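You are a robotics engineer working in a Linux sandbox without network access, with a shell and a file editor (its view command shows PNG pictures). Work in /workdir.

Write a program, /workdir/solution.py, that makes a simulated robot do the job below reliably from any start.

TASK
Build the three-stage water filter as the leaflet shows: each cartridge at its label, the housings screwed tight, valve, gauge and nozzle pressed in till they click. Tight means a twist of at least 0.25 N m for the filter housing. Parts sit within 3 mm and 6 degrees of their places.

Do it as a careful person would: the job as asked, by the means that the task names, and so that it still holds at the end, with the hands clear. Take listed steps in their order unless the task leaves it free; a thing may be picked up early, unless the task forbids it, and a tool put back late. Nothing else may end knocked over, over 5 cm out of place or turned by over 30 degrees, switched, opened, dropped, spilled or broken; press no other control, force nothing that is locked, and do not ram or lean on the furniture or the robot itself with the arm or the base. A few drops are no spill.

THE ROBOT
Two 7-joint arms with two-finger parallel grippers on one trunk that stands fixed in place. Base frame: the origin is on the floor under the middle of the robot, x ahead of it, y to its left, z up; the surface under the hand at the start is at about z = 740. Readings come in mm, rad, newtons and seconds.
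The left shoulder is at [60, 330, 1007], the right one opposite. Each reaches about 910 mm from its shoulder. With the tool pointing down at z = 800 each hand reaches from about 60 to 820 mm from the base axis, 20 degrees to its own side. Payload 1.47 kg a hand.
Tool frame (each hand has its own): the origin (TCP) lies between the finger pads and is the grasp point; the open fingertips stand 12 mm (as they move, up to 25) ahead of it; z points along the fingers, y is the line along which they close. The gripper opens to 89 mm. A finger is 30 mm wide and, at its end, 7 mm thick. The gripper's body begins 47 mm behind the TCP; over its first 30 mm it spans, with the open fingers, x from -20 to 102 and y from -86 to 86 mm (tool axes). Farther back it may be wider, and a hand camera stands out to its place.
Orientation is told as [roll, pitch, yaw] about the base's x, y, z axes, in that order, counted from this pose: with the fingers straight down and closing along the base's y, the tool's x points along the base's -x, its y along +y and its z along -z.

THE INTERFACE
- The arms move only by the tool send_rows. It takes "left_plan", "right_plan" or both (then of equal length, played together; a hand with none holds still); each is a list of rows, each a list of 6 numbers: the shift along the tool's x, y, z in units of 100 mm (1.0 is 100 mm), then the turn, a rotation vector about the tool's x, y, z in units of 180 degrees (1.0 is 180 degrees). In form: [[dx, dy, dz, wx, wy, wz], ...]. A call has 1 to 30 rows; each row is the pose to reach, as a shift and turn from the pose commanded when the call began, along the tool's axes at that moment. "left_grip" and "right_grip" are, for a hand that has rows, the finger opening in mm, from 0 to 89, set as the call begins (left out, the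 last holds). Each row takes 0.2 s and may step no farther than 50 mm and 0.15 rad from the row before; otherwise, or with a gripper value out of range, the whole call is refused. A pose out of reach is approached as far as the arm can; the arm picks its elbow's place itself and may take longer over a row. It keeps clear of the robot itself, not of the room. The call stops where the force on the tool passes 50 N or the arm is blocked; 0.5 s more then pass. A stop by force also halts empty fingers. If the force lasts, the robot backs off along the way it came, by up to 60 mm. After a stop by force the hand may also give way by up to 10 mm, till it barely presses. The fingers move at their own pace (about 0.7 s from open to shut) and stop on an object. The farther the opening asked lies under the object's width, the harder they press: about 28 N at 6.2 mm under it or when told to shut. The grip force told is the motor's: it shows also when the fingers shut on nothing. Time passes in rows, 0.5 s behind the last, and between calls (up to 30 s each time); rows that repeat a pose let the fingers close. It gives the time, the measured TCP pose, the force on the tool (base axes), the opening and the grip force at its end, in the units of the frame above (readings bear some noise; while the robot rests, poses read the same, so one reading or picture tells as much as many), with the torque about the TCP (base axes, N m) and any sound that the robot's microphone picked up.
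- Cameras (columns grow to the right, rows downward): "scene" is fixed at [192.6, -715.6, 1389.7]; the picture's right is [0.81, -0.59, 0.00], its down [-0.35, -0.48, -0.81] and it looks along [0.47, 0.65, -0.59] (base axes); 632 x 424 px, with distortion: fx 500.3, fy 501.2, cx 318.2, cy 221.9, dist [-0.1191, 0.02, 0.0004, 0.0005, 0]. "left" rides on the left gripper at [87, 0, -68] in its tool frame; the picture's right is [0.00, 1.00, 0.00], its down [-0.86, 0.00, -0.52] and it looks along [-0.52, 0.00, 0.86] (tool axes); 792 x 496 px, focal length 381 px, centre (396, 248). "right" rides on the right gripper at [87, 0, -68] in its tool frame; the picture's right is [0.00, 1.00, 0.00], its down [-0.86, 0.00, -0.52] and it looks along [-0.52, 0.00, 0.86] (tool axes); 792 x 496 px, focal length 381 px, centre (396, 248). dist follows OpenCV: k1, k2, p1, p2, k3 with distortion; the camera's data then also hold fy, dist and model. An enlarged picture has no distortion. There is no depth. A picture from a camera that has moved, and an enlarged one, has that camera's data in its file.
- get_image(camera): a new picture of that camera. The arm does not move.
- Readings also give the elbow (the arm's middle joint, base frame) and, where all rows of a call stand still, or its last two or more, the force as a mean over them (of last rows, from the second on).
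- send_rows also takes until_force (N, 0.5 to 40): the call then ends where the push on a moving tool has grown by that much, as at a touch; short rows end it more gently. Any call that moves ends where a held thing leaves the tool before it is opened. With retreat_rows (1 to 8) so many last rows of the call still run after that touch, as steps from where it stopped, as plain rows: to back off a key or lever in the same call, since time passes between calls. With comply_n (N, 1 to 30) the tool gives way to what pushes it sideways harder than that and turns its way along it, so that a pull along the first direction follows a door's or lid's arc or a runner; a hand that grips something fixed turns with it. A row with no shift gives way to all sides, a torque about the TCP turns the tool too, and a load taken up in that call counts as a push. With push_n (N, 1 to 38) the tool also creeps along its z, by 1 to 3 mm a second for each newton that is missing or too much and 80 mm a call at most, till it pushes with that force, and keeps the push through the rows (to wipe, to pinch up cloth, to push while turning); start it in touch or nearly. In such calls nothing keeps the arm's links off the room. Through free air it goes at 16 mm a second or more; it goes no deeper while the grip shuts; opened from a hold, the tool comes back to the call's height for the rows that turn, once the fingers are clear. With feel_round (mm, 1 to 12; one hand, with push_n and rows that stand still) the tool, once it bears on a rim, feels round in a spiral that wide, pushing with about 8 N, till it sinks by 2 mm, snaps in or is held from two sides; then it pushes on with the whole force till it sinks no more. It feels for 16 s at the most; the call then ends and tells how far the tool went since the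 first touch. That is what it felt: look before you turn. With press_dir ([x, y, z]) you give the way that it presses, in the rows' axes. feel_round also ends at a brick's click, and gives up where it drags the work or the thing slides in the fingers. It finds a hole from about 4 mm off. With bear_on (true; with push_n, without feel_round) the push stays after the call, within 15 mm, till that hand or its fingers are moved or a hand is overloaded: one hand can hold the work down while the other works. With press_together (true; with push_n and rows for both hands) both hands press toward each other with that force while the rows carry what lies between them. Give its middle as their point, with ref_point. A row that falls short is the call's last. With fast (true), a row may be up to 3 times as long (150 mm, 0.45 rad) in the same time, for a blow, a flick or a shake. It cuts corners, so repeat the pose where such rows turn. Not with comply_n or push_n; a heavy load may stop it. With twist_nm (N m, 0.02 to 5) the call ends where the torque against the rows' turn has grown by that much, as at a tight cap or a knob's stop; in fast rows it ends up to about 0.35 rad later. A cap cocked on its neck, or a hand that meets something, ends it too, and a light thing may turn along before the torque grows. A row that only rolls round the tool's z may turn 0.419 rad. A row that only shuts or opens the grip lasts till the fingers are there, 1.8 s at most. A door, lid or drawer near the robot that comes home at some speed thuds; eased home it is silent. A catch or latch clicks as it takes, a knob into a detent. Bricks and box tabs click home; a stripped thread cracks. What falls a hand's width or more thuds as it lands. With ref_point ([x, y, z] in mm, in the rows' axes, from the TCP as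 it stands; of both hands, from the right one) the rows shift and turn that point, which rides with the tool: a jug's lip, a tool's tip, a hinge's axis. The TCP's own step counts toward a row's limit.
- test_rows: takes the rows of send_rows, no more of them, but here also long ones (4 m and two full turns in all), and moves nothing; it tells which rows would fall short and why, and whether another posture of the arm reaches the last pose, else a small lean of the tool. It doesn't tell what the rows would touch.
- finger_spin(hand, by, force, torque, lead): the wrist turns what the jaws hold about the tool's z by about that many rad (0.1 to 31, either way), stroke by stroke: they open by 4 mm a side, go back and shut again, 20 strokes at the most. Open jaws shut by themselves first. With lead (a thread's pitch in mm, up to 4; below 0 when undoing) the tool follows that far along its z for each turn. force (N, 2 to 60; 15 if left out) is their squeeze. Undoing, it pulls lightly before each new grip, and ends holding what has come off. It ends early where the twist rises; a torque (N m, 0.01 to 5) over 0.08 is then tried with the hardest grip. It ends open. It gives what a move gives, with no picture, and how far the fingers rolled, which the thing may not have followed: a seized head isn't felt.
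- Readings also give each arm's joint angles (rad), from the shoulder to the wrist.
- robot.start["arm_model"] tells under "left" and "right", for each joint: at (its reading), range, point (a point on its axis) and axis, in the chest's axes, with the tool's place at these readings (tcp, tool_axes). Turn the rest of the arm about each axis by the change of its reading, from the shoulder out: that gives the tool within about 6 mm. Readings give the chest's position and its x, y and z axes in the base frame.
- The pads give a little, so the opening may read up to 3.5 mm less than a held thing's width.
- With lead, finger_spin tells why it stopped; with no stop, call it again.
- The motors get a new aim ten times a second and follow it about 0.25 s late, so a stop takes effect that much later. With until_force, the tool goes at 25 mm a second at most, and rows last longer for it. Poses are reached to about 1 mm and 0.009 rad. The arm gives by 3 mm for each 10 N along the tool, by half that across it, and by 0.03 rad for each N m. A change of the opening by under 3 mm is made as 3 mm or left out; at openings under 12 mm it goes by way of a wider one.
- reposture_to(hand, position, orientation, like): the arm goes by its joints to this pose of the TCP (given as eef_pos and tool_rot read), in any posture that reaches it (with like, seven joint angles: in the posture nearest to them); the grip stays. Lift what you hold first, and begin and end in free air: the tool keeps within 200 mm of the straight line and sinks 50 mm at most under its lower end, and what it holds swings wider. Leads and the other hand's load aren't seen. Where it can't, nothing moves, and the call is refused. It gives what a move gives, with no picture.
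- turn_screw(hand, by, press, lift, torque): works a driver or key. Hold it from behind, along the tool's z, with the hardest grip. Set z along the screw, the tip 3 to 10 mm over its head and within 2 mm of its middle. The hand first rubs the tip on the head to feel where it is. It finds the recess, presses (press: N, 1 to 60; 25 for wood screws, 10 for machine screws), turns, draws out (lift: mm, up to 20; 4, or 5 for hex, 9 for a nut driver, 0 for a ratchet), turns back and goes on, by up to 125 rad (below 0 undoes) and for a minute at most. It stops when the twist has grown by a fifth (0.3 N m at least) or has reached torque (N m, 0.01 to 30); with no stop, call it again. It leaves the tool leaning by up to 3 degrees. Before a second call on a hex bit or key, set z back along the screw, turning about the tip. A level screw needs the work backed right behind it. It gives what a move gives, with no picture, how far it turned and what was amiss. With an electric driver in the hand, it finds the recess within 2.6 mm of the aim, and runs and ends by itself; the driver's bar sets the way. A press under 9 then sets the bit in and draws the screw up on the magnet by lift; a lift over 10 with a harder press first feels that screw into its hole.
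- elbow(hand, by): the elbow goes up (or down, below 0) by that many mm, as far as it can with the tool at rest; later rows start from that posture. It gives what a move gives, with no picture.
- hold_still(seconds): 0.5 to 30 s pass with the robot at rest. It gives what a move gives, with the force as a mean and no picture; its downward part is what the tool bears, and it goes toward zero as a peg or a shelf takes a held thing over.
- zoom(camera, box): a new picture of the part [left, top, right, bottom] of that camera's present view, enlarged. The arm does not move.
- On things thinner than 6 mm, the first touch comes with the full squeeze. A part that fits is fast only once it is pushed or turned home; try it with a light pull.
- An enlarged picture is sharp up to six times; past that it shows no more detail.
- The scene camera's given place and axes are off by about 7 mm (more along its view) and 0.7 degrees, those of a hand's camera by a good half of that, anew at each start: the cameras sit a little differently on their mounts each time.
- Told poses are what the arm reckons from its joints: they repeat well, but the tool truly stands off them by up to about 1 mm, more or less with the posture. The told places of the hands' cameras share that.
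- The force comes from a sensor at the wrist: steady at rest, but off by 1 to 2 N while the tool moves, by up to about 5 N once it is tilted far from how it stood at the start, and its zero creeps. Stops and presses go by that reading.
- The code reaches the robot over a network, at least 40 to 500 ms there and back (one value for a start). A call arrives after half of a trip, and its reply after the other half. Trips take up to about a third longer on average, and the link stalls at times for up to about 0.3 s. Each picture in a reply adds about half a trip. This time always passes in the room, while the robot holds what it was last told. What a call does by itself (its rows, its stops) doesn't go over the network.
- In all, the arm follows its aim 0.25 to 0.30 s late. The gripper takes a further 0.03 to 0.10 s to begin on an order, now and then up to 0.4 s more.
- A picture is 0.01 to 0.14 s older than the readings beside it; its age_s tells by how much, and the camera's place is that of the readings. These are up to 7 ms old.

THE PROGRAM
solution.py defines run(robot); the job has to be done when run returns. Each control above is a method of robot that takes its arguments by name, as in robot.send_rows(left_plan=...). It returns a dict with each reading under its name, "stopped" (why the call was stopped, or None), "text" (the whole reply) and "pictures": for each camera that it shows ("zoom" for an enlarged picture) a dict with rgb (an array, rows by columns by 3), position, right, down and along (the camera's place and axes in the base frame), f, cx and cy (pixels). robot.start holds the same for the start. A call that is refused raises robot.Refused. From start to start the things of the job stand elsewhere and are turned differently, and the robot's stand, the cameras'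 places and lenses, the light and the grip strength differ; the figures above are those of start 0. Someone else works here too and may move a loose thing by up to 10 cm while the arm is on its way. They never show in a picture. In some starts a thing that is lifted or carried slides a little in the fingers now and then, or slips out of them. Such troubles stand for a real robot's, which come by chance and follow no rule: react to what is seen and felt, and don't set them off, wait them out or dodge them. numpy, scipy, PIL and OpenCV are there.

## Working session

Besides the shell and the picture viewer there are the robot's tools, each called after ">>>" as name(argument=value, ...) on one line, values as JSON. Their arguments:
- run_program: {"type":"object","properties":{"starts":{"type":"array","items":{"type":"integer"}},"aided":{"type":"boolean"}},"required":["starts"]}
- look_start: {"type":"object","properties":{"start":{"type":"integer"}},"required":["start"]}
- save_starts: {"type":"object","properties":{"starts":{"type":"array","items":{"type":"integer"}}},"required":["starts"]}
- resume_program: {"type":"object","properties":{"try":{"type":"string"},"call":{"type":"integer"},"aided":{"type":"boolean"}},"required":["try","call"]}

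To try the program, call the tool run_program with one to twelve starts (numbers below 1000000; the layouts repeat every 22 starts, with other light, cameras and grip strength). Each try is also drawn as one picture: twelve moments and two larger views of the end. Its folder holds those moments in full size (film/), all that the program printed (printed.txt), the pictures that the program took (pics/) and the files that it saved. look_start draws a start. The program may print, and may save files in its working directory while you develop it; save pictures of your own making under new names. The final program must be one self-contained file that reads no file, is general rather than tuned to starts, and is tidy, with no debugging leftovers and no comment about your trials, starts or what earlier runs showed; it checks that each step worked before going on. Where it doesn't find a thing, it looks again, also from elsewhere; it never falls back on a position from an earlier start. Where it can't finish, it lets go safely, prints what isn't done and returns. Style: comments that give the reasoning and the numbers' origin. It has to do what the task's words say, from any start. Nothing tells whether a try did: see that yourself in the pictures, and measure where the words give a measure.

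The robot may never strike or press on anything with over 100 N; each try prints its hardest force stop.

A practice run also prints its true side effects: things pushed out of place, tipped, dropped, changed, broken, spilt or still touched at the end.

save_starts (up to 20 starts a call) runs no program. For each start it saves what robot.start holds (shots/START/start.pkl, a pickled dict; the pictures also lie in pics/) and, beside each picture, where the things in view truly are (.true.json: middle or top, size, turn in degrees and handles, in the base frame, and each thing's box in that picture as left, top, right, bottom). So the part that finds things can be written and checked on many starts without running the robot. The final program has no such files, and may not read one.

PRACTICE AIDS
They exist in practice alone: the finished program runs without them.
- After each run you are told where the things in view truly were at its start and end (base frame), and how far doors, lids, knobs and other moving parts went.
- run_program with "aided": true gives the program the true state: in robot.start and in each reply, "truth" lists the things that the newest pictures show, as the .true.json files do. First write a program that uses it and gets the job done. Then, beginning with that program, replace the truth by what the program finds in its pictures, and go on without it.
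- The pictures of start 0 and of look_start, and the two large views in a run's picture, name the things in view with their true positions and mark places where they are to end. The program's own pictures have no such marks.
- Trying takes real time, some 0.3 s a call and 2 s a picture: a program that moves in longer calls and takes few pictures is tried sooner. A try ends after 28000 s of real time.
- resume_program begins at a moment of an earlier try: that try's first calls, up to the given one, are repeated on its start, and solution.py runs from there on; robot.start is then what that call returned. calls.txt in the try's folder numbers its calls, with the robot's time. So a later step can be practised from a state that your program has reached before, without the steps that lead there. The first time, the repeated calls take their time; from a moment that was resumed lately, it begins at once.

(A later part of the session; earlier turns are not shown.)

View /workdir/v/a.png

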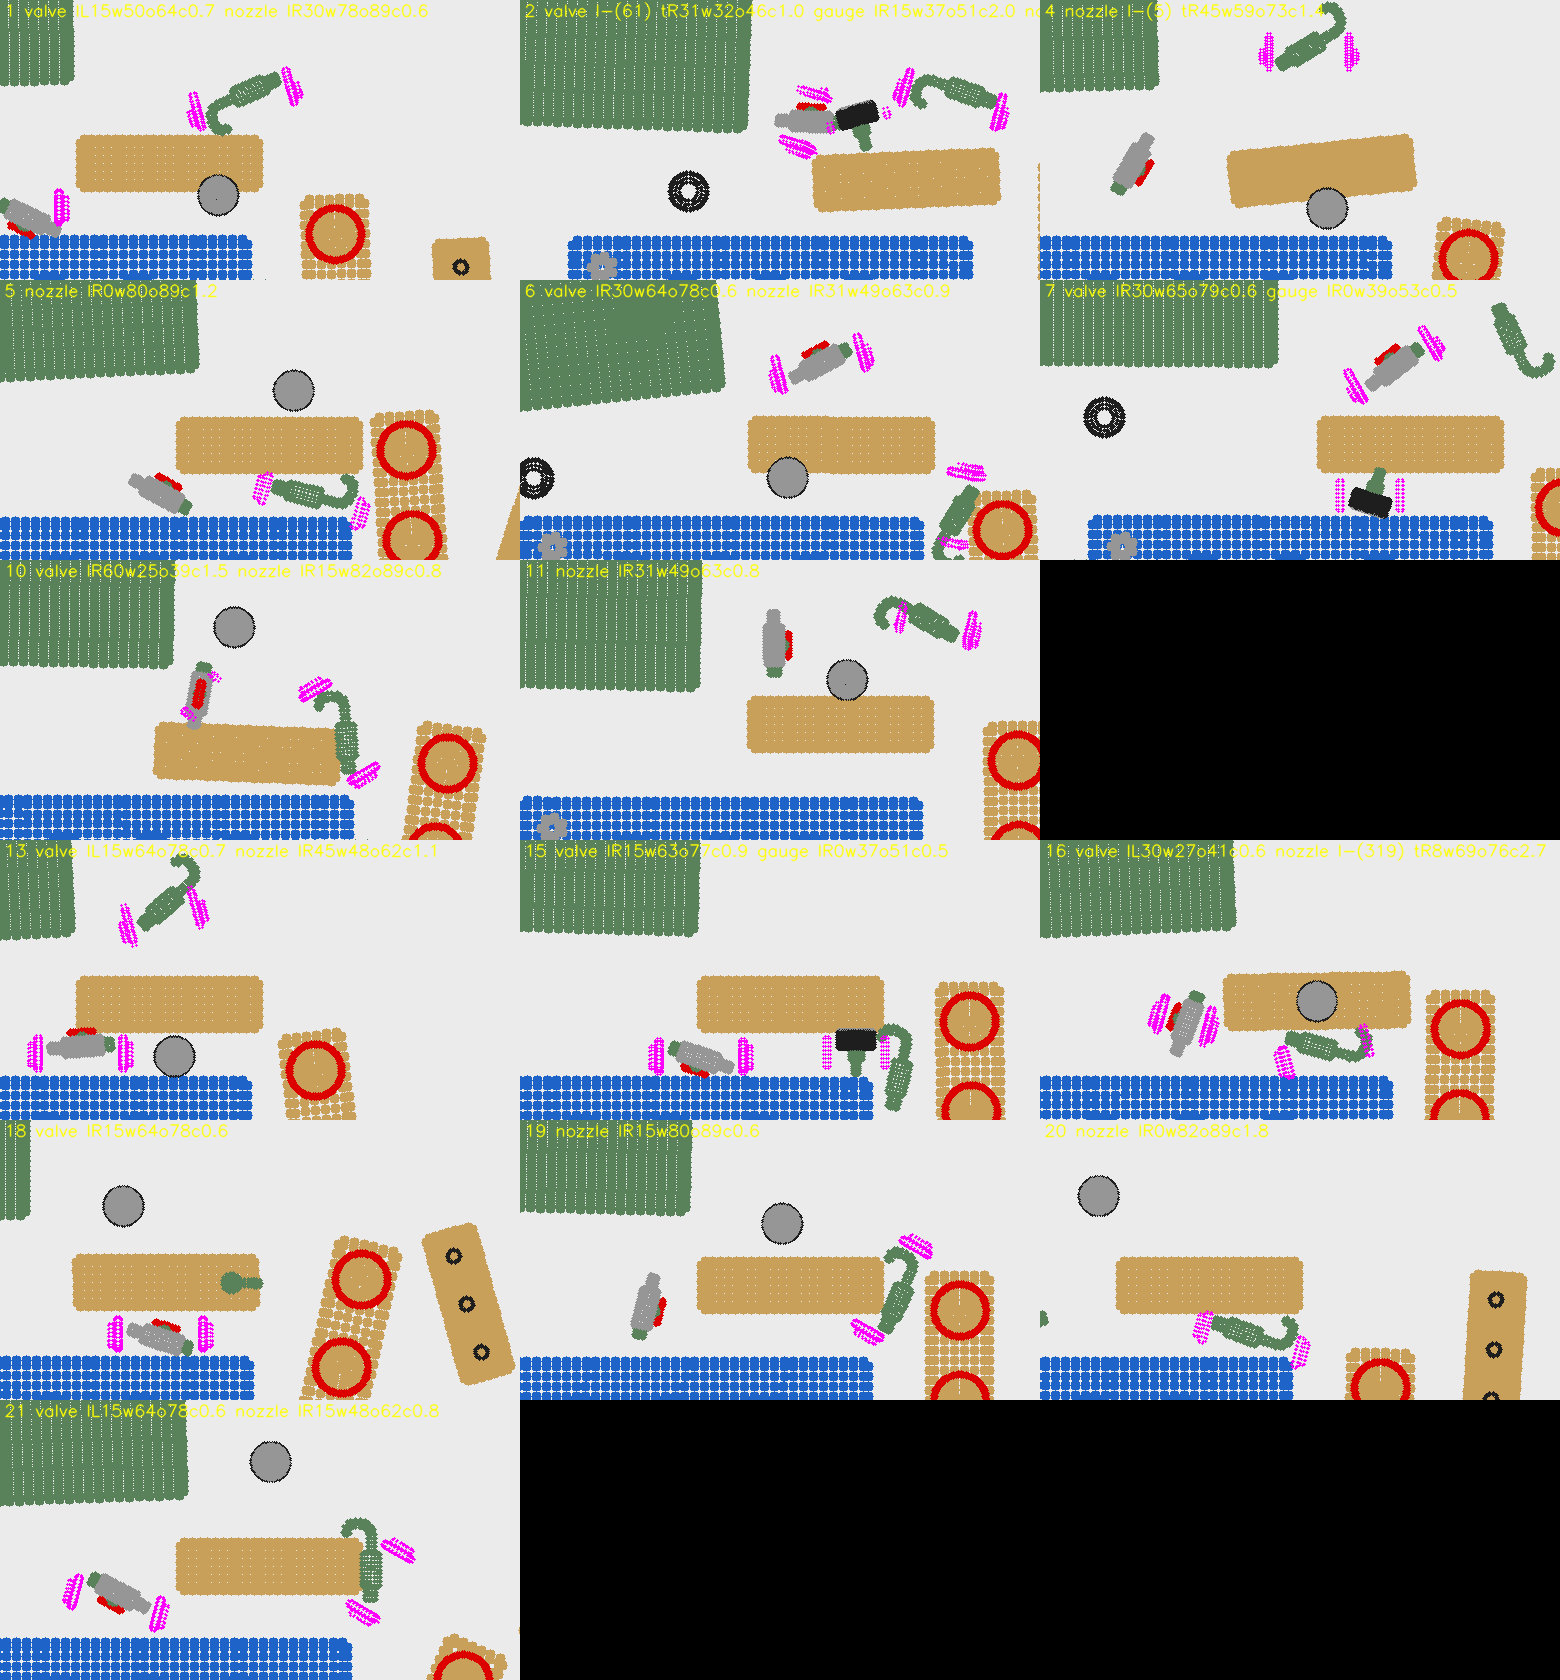

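```bash
cd /workdir; ls -la . src dev; cat src/p1_geom.py src/p2_models.py
```

```text
.:
total 64
drwxr-xr-x 10 agent agent  4096 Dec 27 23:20 .
drwxr-xr-x 22 root  root   4096 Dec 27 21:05 ..
drwxr-xr-x  2 agent agent  4096 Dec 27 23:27 data
drwxr-xr-x  2 agent agent  4096 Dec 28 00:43 dev
drwxr-xr-x  2 agent agent  4096 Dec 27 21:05 pics
drwxr-xr-x 56 agent agent  4096 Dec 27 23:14 runs
drwxr-xr-x 24 agent agent  4096 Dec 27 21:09 shots
-rw-r--r--  1 agent agent 17704 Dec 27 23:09 solution.py
drwxr-xr-x  2 agent agent  4096 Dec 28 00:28 src
drwxr-xr-x  3 agent agent  4096 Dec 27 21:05 start0
drwxr-xr-x  2 agent agent  4096 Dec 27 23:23 v

dev:
total 116
drwxr-xr-x  2 agent agent 4096 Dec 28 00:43 .
drwxr-xr-x 10 agent agent 4096 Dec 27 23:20 ..
-rw-r--r--  1 agent agent 4723 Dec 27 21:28 ba.py
-rw-r--r--  1 agent agent 3061 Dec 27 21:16 e1.py
-rw-r--r--  1 agent agent 2688 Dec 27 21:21 e2.py
-rw-r--r--  1 agent agent 2846 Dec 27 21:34 e3.py
-rw-r--r--  1 agent agent 1986 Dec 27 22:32 e4.py
-rw-r--r--  1 agent agent 1473 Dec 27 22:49 e5.py
-rw-r--r--  1 agent agent  989 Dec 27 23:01 e6.py
-rw-r--r--  1 agent agent 1922 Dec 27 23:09 e7.py
-rw-r--r--  1 agent agent 1646 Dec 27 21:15 kin0.py
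-rw-r--r--  1 agent agent 1668 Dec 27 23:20 lib.py
-rw-r--r--  1 agent agent 1178 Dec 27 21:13 lib0.py
-rw-r--r--  1 agent agent  907 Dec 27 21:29 p0.pkl
-rw-r--r--  1 agent agent 1027 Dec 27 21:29 p1.pkl
-rw-r--r--  1 agent agent 2250 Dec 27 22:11 ringlib.py
-rw-r--r--  1 agent agent  554 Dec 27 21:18 sheet.py
-rw-r--r--  1 agent agent  454 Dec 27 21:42 show.py
-rw-r--r--  1 agent agent 1497 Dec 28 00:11 t1.py
-rw-r--r--  1 agent agent  414 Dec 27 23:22 t2.py
-rw-r--r--  1 agent agent  680 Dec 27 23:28 t3.py
-rw-r--r--  1 agent agent  420 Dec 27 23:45 t4.py
-rw-r--r--  1 agent agent  527 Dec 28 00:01 t5.py
-rw-r--r--  1 agent agent 1967 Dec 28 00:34 t6.py
-rw-r--r--  1 agent agent 1342 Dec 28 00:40 t7.py
-rw-r--r--  1 agent agent 1140 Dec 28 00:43 t8.py
-rw-r--r--  1 agent agent  841 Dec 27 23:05 tab.py
-rw-r--r--  1 agent agent 2701 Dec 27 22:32 xlib.py

src:
total 84
drwxr-xr-x  2 agent agent  4096 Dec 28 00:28 .
drwxr-xr-x 10 agent agent  4096 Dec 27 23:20 ..
-rw-r--r--  1 agent agent  8549 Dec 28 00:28 p1_geom.py
-rw-r--r--  1 agent agent  9914 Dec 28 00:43 p2_models.py
-rw-r--r--  1 agent agent  4760 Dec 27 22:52 p3_kin.py
-rw-r--r--  1 agent agent 18753 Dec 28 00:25 p4_vision.py
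-rw-r--r--  1 agent agent  4643 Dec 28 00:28 p5_arm.py
-rw-r--r--  1 agent agent 13893 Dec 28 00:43 p6_plan.py
import collections
import functools
import heapq
import itertools
import math
import re

import cv2
import numpy as np
from scipy.ndimage import grey_dilation
from scipy.spatial.transform import Rotation

# ---------------------------------------------------------------------------
# Poses. A pose is a 4 x 4 matrix; lengths are in mm, angles in rad.
# ---------------------------------------------------------------------------

UP = np.array([0.0, 0.0, 1.0])
rad = math.radians


def pose(rotation=None, position=(0, 0, 0)):
    result = np.eye(4)
    if rotation is not None:
        result[:3, :3] = rotation
    result[:3, 3] = position
    return result


def shift(x=0.0, y=0.0, z=0.0):
    return pose(None, (x, y, z))


def turn(x=0.0, y=0.0, z=0.0):
    """The pose that turns by the rotation vector (x, y, z)."""
    return pose(Rotation.from_rotvec((x, y, z)).as_matrix())


def inverse(p):
    return pose(p[:3, :3].T, -p[:3, :3].T @ p[:3, 3])


def apply(p, points):
    return np.asarray(points) @ p[:3, :3].T + p[:3, 3]


def unit(v):
    return v / np.maximum(np.linalg.norm(v, axis=-1, keepdims=True), 1e-9)


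def rotation_vector(p):
    return Rotation.from_matrix(p[:3, :3]).as_rotvec()


def wrap(angle):
    return (angle + math.pi) % (2 * math.pi) - math.pi


def yaw_of(p):
    return math.atan2(p[1, 0], p[0, 0])


def tilt_of(p):
    """How far the z axis of a pose leans from the vertical."""
    return math.acos(np.clip(p[2, 2], -1, 1))


def along(origin, z_axis):
    """Some pose whose z axis is the given one."""
    z = unit(np.asarray(z_axis, float))
    x = unit(np.cross((0, 1, 0) if abs(z[1]) < 0.9 else (1, 0, 0), z))
    return pose(np.column_stack([x, np.cross(z, x), z]), origin)


# ---------------------------------------------------------------------------
# Solids. Each can tell its edges as seen from a point, which lines of sight it
# blocks, and how far points are from it. The same models thus serve for finding
# things in pictures and for keeping the arms off them.
# ---------------------------------------------------------------------------

NO_EDGE = np.zeros((0, 3)), np.zeros((0, 3))
SKIN = 0.2  # solids shrink by this for sight tests, or they would hide their own edges


def slab(start, direction, low, high):
    """The stretch of start + t * direction that lies between low and high."""
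    direction = np.where(np.abs(direction) < 1e-9, 1e-9, direction)
    a, b = (low - start) / direction, (high - start) / direction
    return np.minimum(a, b), np.maximum(a, b)


def line_points(a, b, step):
    count = max(1, int(np.linalg.norm(b - a) / step))
    share = (np.arange(count)[:, None] + 0.5) / count
    return a + share * (b - a), np.tile(unit(b - a), (count, 1))


class Rod:
    """A cylinder or cone from a to b, maybe with a bore. Smooth joints show no rims."""

    def __init__(self, a, b, radius, end_radius=None, bore=0.0, colour=None, clear=False, rims=True):
        a, b = (np.array((0, 0, e) if np.isscalar(e) else e, float) for e in (a, b))
        self.frame = along(a, b - a)
        self.back = inverse(self.frame)
        self.length = np.linalg.norm(b - a)
        self.radii = (radius, radius if end_radius is None else end_radius)
        self.bore, self.colour, self.clear, self.rims = bore, colour, clear, rims
        self.middle = (a + b) / 2

    def edges(self, eye, step):
        eye = apply(self.back, eye)
        pieces = [NO_EDGE]
        for z, outer in zip((0, self.length), self.radii) if self.rims else ():
            for r in (outer, self.bore) if self.bore else (outer,):
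                angles = np.linspace(0, 2 * math.pi, max(8, int(2 * math.pi * r / step)), False)
                c, s = np.cos(angles), np.sin(angles)
                pieces.append((np.column_stack([r * c, r * s, z + 0 * c]),
                               np.column_stack([-s, c, 0 * c])))
        # The two flanks lie where the lines of sight just touch the mantle.
        r0, r1 = self.radii
        touch = (r0 + (r1 - r0) * eye[2] / self.length) / max(math.hypot(*eye[:2]), 1e-6)
        if abs(touch) < 1:
            for side in (-1, 1):
                angle = math.atan2(eye[1], eye[0]) + side * math.acos(touch)
                out = np.array([math.cos(angle), math.sin(angle), 0])
                pieces.append(line_points(r0 * out, r1 * out + self.length * UP, step))
        points, tangents = (np.vstack(p) for p in zip(*pieces))
        return apply(self.frame, points), tangents @ self.frame[:3, :3].T

    def skin(self, step):
        """Points spread over the mantle and both ends."""
        outer = max(self.radii)
        rings = [(np.interp(z, (0, self.length), self.radii), z) for z in spread(0, self.length, step)]
        rings += [(r, z) for r in spread(self.bore, outer, step) for z in (0, self.length)]
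        return apply(self.frame, [(r * math.cos(a), r * math.sin(a), z) for r, z in rings
                                  for a in spread(0, 2 * math.pi, step / r)])

    def hides(self, points, eye):
        start = apply(self.back, points)
        ray = apply(self.back, eye) - start
        a = np.maximum((ray[:, :2] ** 2).sum(1), 1e-9)
        nearest = -(start[:, :2] * ray[:, :2]).sum(1) / a
        miss = (start[:, :2] ** 2).sum(1) - a * nearest ** 2

        def within(radius):
            half = np.sqrt(np.maximum(radius ** 2 - miss, 0) / a)
            return nearest - half, nearest + half

        enter, leave = slab(start[:, 2], ray[:, 2], SKIN, self.length - SKIN)
        first, last = within(min(self.radii) - SKIN)
        enter, leave = np.maximum(np.maximum(enter, first), 0), np.minimum(np.minimum(leave, last), 1)
        hidden = enter < leave
        if self.bore:
            first, last = within(self.bore + SKIN)
            hidden &= (enter < first) | (leave > last)
        return hidden

    def distance(self, points):
        local = apply(self.back, points)
        radial = np.hypot(local[..., 0], local[..., 1]) - max(self.radii)
        axial = np.abs(local[..., 2] - self.length / 2) - self.length / 2
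        return (np.hypot(np.maximum(radial, 0), np.maximum(axial, 0))
                + np.minimum(np.maximum(radial, axial), 0))


class Block:
    """A box between two corners, given in the axes of `frame`."""

    def __init__(self, low, high, colour=None, frame=np.eye(4)):
        low, high = np.array(low, float), np.array(high, float)
        self.frame = frame @ shift(*(low + high) / 2)
        self.back = inverse(self.frame)
        self.half = np.abs(high - low) / 2
        self.colour, self.clear = colour, False
        self.middle = self.frame[:3, 3]

    def edges(self, eye, step):
        pieces = []
        for axis, sign_a, sign_b in itertools.product(range(3), (-1, 1), (-1, 1)):
            if self.half[axis] > 1:
                pieces.append(line_points(*(np.roll((end, sign_a, sign_b), axis) * self.half
                                            for end in (-1, 1)), step))
        points, tangents = (np.vstack(p) for p in zip(*pieces))
        return apply(self.frame, points), tangents @ self.frame[:3, :3].T

    def skin(self, step):
        points = []
        for axis in range(3):
            lines = [(-h, h) if i == axis else spread(-h, h, step) for i, h in enumerate(self.half)]
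            points += itertools.product(*lines)
        return apply(self.frame, points)

    def hides(self, points, eye):
        start = apply(self.back, points)
        enter, leave = slab(start, apply(self.back, eye) - start, SKIN - self.half, self.half - SKIN)
        return (np.maximum(enter.max(1), 0) < np.minimum(leave.min(1), 1)) & (self.half.min() > SKIN)

    def distance(self, points):
        excess = np.abs(apply(self.back, points)) - self.half
        return np.linalg.norm(np.maximum(excess, 0), axis=-1) + np.minimum(excess.max(-1), 0)


def spread(low, high, step):
    """The middles of equal cells, about `step` wide, between low and high."""
    count = max(1, round((high - low) / step))
    return low + (np.arange(count) + 0.5) * (high - low) / count


def hidden_by(solids, points, eye):
    hidden = np.zeros(len(points), bool)
    for solid in solids:
        if not solid.clear:
            hidden |= solid.hides(points, eye)
    return hidden


def visible_edges(solids, eye, step):
    """Points on the edges that are seen from `eye`, and their directions."""
    points, tangents = (np.vstack(p) for p in zip(*(s.edges(eye, step) for s in solids)))
    seen = ~hidden_by(solids, points, eye)
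    return points[seen], tangents[seen]


# ---------------------------------------------------------------------------
# The things of the job, with sizes measured in calibrated pictures. A part's z
# axis points up once it is fitted, and its origin is then its lowest point.
# ---------------------------------------------------------------------------

TABLE = 740.0


class Kind:
    """The shape of a thing, and the ways in which it can rest on a level top.

    `telling` are the colours by which it is looked for. A rest is a pose on the plane
    z = 0 and the turn about the vertical after which it looks the same (0: any turn).
    `holds` are the heights on its axis at which it may be gripped, the best first.
    `spots` name the points at which a colour shows that is not that of a whole solid.
    """

    def __init__(self, name, solids, telling, rests, holds=(), **spots):
        self.name, self.solids, self.telling, self.rests, self.holds = name, solids, telling, rests, holds
        self.spots = spots
        self.reversible = any(period == math.pi for _, period in rests)  # both ends are alike
        self.fine = np.vstack([s.skin(2 if holds else 4) for s in solids])  # to judge grips by
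        self.middle = (self.fine.min(0) + self.fine.max(0)) / 2
        self.radius = np.linalg.norm(self.fine - self.middle, axis=1).max() + 2
        skins = [s.skin(np.clip(self.radius / 12, 2.5, 10)) for s in solids]
        self.skin = np.vstack(skins)
        self.colours = np.concatenate([[s.colour or ""] * len(p) for s, p in zip(solids, skins)])

    def marks(self, where):
        """For each telling colour, some of the points at which it shows."""
        return {colour: apply(where, points) for colour, points in self.own_marks(*np.round(4 * where[2, :3])).items()}

    @functools.lru_cache(None)
    def own_marks(self, *up):
        """Only faces that look upward count, as the others lie in shade. "Busy" stands for sharp
        contrasts, which show all over a small thing."""
        above, below = (np.min([s.distance(self.skin + lift * unit(np.array(up))) for s in self.solids if not s.clear], 0)
                        for lift in (1.5, -1.5))
        lit = (above > 0.7) & (below < -0.7)
        marks = {colour: self.skin if colour == "busy" else self.skin[lit & (self.colours == colour)]
                 for colour in self.telling}
        return {colour: np.random.default_rng(0).permutation(points)[:40]
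                for colour, points in {**marks, **self.spots}.items() if len(points) > 5}


class Thing:
    """One thing of some kind, where it is believed to be."""

    def __init__(self, kind, where):
        self.kind, self.pose = kind, where
        self.fitted = False

    @property
    def middle(self):
        return apply(self.pose, self.kind.middle)

    @property
    def skin(self):
        return apply(self.pose, self.kind.skin)

    def hides(self, points, eye):
        rays = unit(points - eye)
        if not (np.linalg.norm(np.cross(rays, self.middle - eye), axis=1) < self.kind.radius).any():
            return np.zeros(len(points), bool)
        back = inverse(self.pose)
        return hidden_by(self.kind.solids, apply(back, points), apply(back, eye))

    def distance(self, points):
        local = apply(inverse(self.pose), points)
        return np.min([s.distance(local) for s in self.kind.solids], axis=0)


def standing(period=0.0, height=0.0):
    return shift(z=height), period


def lying(radius, centre, roll=0.0, period=2 * math.pi):
    """On its side; at roll 0 the thing's x axis points down."""
    return shift(z=radius) @ turn(y=math.pi / 2) @ turn(z=roll) @ shift(z=-centre), period


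def peg(x, y, low, high, radius, **options):
    return Rod((x, y, low), (x, y, high), radius, **options)


# The manifold's x axis runs from IN to OUT, and its labels lie toward -y.
DECK, BOSS_TOP, PORT_TOP = 30.0, 44.0, 46.0
BOSSES = (-88.0, 0.0, 88.0)
VALVE_PORT, GAUGE_PORT, NOZZLE_PORT = (-168.0, -28.0), (-168.0, 32.0), (168.0, 0.0)
LABELS = [Block((x - 33, -54, DECK), (x + 33, -36, DECK)) for x in BOSSES]
MANIFOLD = Kind(
    "manifold",
    [Block((-198, -59, 0), (198, 59, DECK), "blue"), *LABELS,
     *(peg(x, 0, DECK, BOSS_TOP, 21.7, bore=6.8, colour="blue") for x in BOSSES),
     *(peg(x, y, DECK, PORT_TOP, 11, bore=bore, colour="white")
       for (x, y), bore in ((VALVE_PORT, 5.2), (GAUGE_PORT, 4.2), (NOZZLE_PORT, 6.2))),
     *(Block((end * 198, -14, 0), (end * 222, 14, 3)) for end in (-1, 1))],
    ("blue", "white"), [standing(2 * math.pi)])

# The leaflet leans back by 30 degrees over its foot plate. It is told by its six blue drawings.
BOARD = shift(y=-93, z=4) @ turn(x=rad(60))
DRAWINGS = [(-131, 42), (0, 59), (134, 64), (-127, 199), (0, 170), (140, 170)]
LEAFLET = Kind(
    "leaflet", [Block((-210, 0, -3), (210, 300, 0), frame=BOARD), Block((-210, -93, 0), (210, 96, 4))],
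    (), [standing(2 * math.pi)],
    blue=apply(BOARD, [(x + dx, y, 0) for x, y in DRAWINGS for dx in (-35, 0, 35)]))

# The holder and the two blocks lie along their z axes, so that they are gripped like rods.
POSTS, POST_TOP, PEG_TOP, PEG_RADIUS = (-90.0, 0.0, 90.0), 18.0, 21.0, 21.0
HOLDER = Kind(
    "seal holder",
    [Block((-125, -30, 0), (125, 30, 6), "wood"),
     *(peg(x, 0, 6, POST_TOP, 25.5, colour="wood") for x in POSTS),
     *(peg(x, 0, POST_TOP, PEG_TOP, PEG_RADIUS, colour="wood") for x in POSTS)],
    ("wood",), [standing(math.pi)])
TUBE_BLOCK = Kind(
    "tube block", [Block((-15, -24, -74), (15, 24, 74), "wood")],
    ("wood",), [lying(15, 0, period=math.pi)], holds=(0, -25, 25, -55, 55))
FITTING_BLOCK = Kind(
    "fitting block", [Block((-11, -24, -89), (11, 24, 89), "wood")],
    ("wood",), [lying(11, 0, period=math.pi)], holds=(0, -30, 30, -55, 55, -75, 75))

RING_BORE, RING_RADIUS, RING_HEIGHT = 23.1, 28.0, 4.0
RING = Kind("seal ring", [Rod(0, RING_HEIGHT, RING_RADIUS, bore=RING_BORE, colour="red")],
            ("red",), [standing(height=POST_TOP), standing(), standing(height=DECK)])
TUBE = Kind("core tube", [Rod(0, 88, 6.5, bore=5, colour="dark")],
            ("busy", "dark"), [lying(6.5, 44, period=math.pi)], holds=(78, 64, 44))
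CARTRIDGES = {
    colour: Kind(name, [Rod(0, 72, 19, bore=7.3, colour=colour)],
                 (colour, "busy") if colour == "dark" else (colour,), [standing(), lying(19, 36, period=math.pi)], holds=(58, 46, 34))
    for colour, name in (("white", "sediment cartridge"), ("dark", "carbon cartridge"),
                         ("orange", "resin cartridge"))}
HOUSING = Kind(
    "filter housing",
    [Rod(0, 14, 27, bore=22.7, colour="blue"), Rod(14, 87, 25.7, clear=True, rims=False),
     Rod(87, 94, 25.7, 21, clear=True, rims=False)],
    ("blue",), [lying(27, 47), standing(), (shift(z=94) @ turn(x=math.pi), 0.0)], holds=(62, 48, 74, 34))

# The fittings' stems go 14 mm into a port or into the block, whose holes end 8 mm over the table.
STEM, IN_BLOCK = 14.0, 8.0
VALVE = Kind(
    "inlet valve",
    [Rod(0, STEM, 5, colour="white"), Rod(STEM, 54, 9.5, colour="white"), Rod(54, 64, 6),
     Rod((9, 0, 34), (12.7, 0, 34), 5), Block((12.7, -3.5, 21), (16.9, 3.5, 47), "red")],
    ("white", "red"),
    [*(lying(9.5, 34, rad(roll)) for roll in (72, -72, 130, -130, 180)), standing(2 * math.pi, IN_BLOCK)],
    holds=(38, 46, 30, 20))
GAUGE = Kind(
    "pressure gauge",
    [Rod(0, STEM, 3.9), Rod(STEM, 26, 7, colour="brass"), Rod(26, 43, 19, colour="dark"), Rod(43, 44, 17.3, colour="white")],
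    ("dark", "white", "brass", "busy"),
    [standing(), standing(height=IN_BLOCK), lying(19, 35), (shift(z=44) @ turn(x=math.pi), 0.0)],
    holds=(42, 36))
SPOUT = [(0, 0, 48), (0, 0, 68), (3.3, 0, 74), (10, 0, 77), (19, 0, 77), (24.5, 0, 74.5), (26, 0, 70), (26, 0, 64.5)]
NOZZLE = Kind(
    "outlet nozzle",
    [Rod(0, STEM, 6), Rod(STEM, 48, 9.5),
     *(Rod(a, b, 4, rims=False) for a, b in zip(SPOUT, SPOUT[1:]))],
    (),
    [lying(9.5, 34, rad(78)), lying(9.5, 34, rad(-78)), standing(2 * math.pi, IN_BLOCK)],
    holds=(33, 40, 26, 18), gleam=[(0, 0, z) for z in range(3, 68, 5)] + SPOUT[1:] * 2)

# The places that hold parts ready: for a kind, what holds it, and its poses in that thing's frame.
SEATS = {TUBE: (TUBE_BLOCK, [shift(9, 0, z) @ turn(y=-math.pi / 2) for z in (-50, 0, 50)])}


# ---------------------------------------------------------------------------
# The hand, in the tool frame. Each finger rides on a 55 mm parallel link, so its
# tip moves ahead as it closes.
# ---------------------------------------------------------------------------

WIDEST = 89.0
PAD = 15.0  # half the width of a finger
CAMERA = shift(86.5, 0, -67.7) @ turn(y=-rad(31.2))  # z is its line of sight


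def link_angle(opening):
    return math.asin((35.5 - (WIDEST - opening) / 2) / 55)


def fingertip(opening):
    """How far the fingertips stand ahead of the TCP."""
    return 55 * math.cos(link_angle(opening)) - 30


@functools.lru_cache(None)
def fingers(opening):
    tip, swing = fingertip(opening), link_angle(WIDEST) - link_angle(opening)
    elbow = np.array([35, -91]) + np.array([46, 17]) * math.cos(swing) + np.array([-17, 46]) * math.sin(swing)
    solids = []
    for side in (-1, 1):
        pad, joint = side * opening / 2, (0, side * elbow[0], elbow[1])
        knuckle, link = (pad + side * 11, tip - 46), (0, pad + side * 26, tip - 61)
        solids += [Block((-PAD - 1, pad, tip - 44), (PAD + 1, pad + side * 7, tip)),
                   Block((-12, pad + side * 7, tip - 40), (12, pad + side * 13, tip - 11)),
                   Rod((-14, *knuckle), (14, *knuckle), 8), Rod((0, *knuckle), link, 9),
                   Rod(link, joint, 7), Rod(joint, (0, side * 35, -91), 7)]
    return solids


PALM = [Block((-25, -52, -95), (25, 52, -48)), Block((-36, -50, -150), (36, 50, -95)),
        Block((-58, -15, -125), (-33, 15, -86)), Rod(-270, -150, 42),
        Rod((35, 0, -128), (85, 0, -95), 8), Block((-14, -14, -26), (14, 14, 0), frame=CAMERA)]
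```

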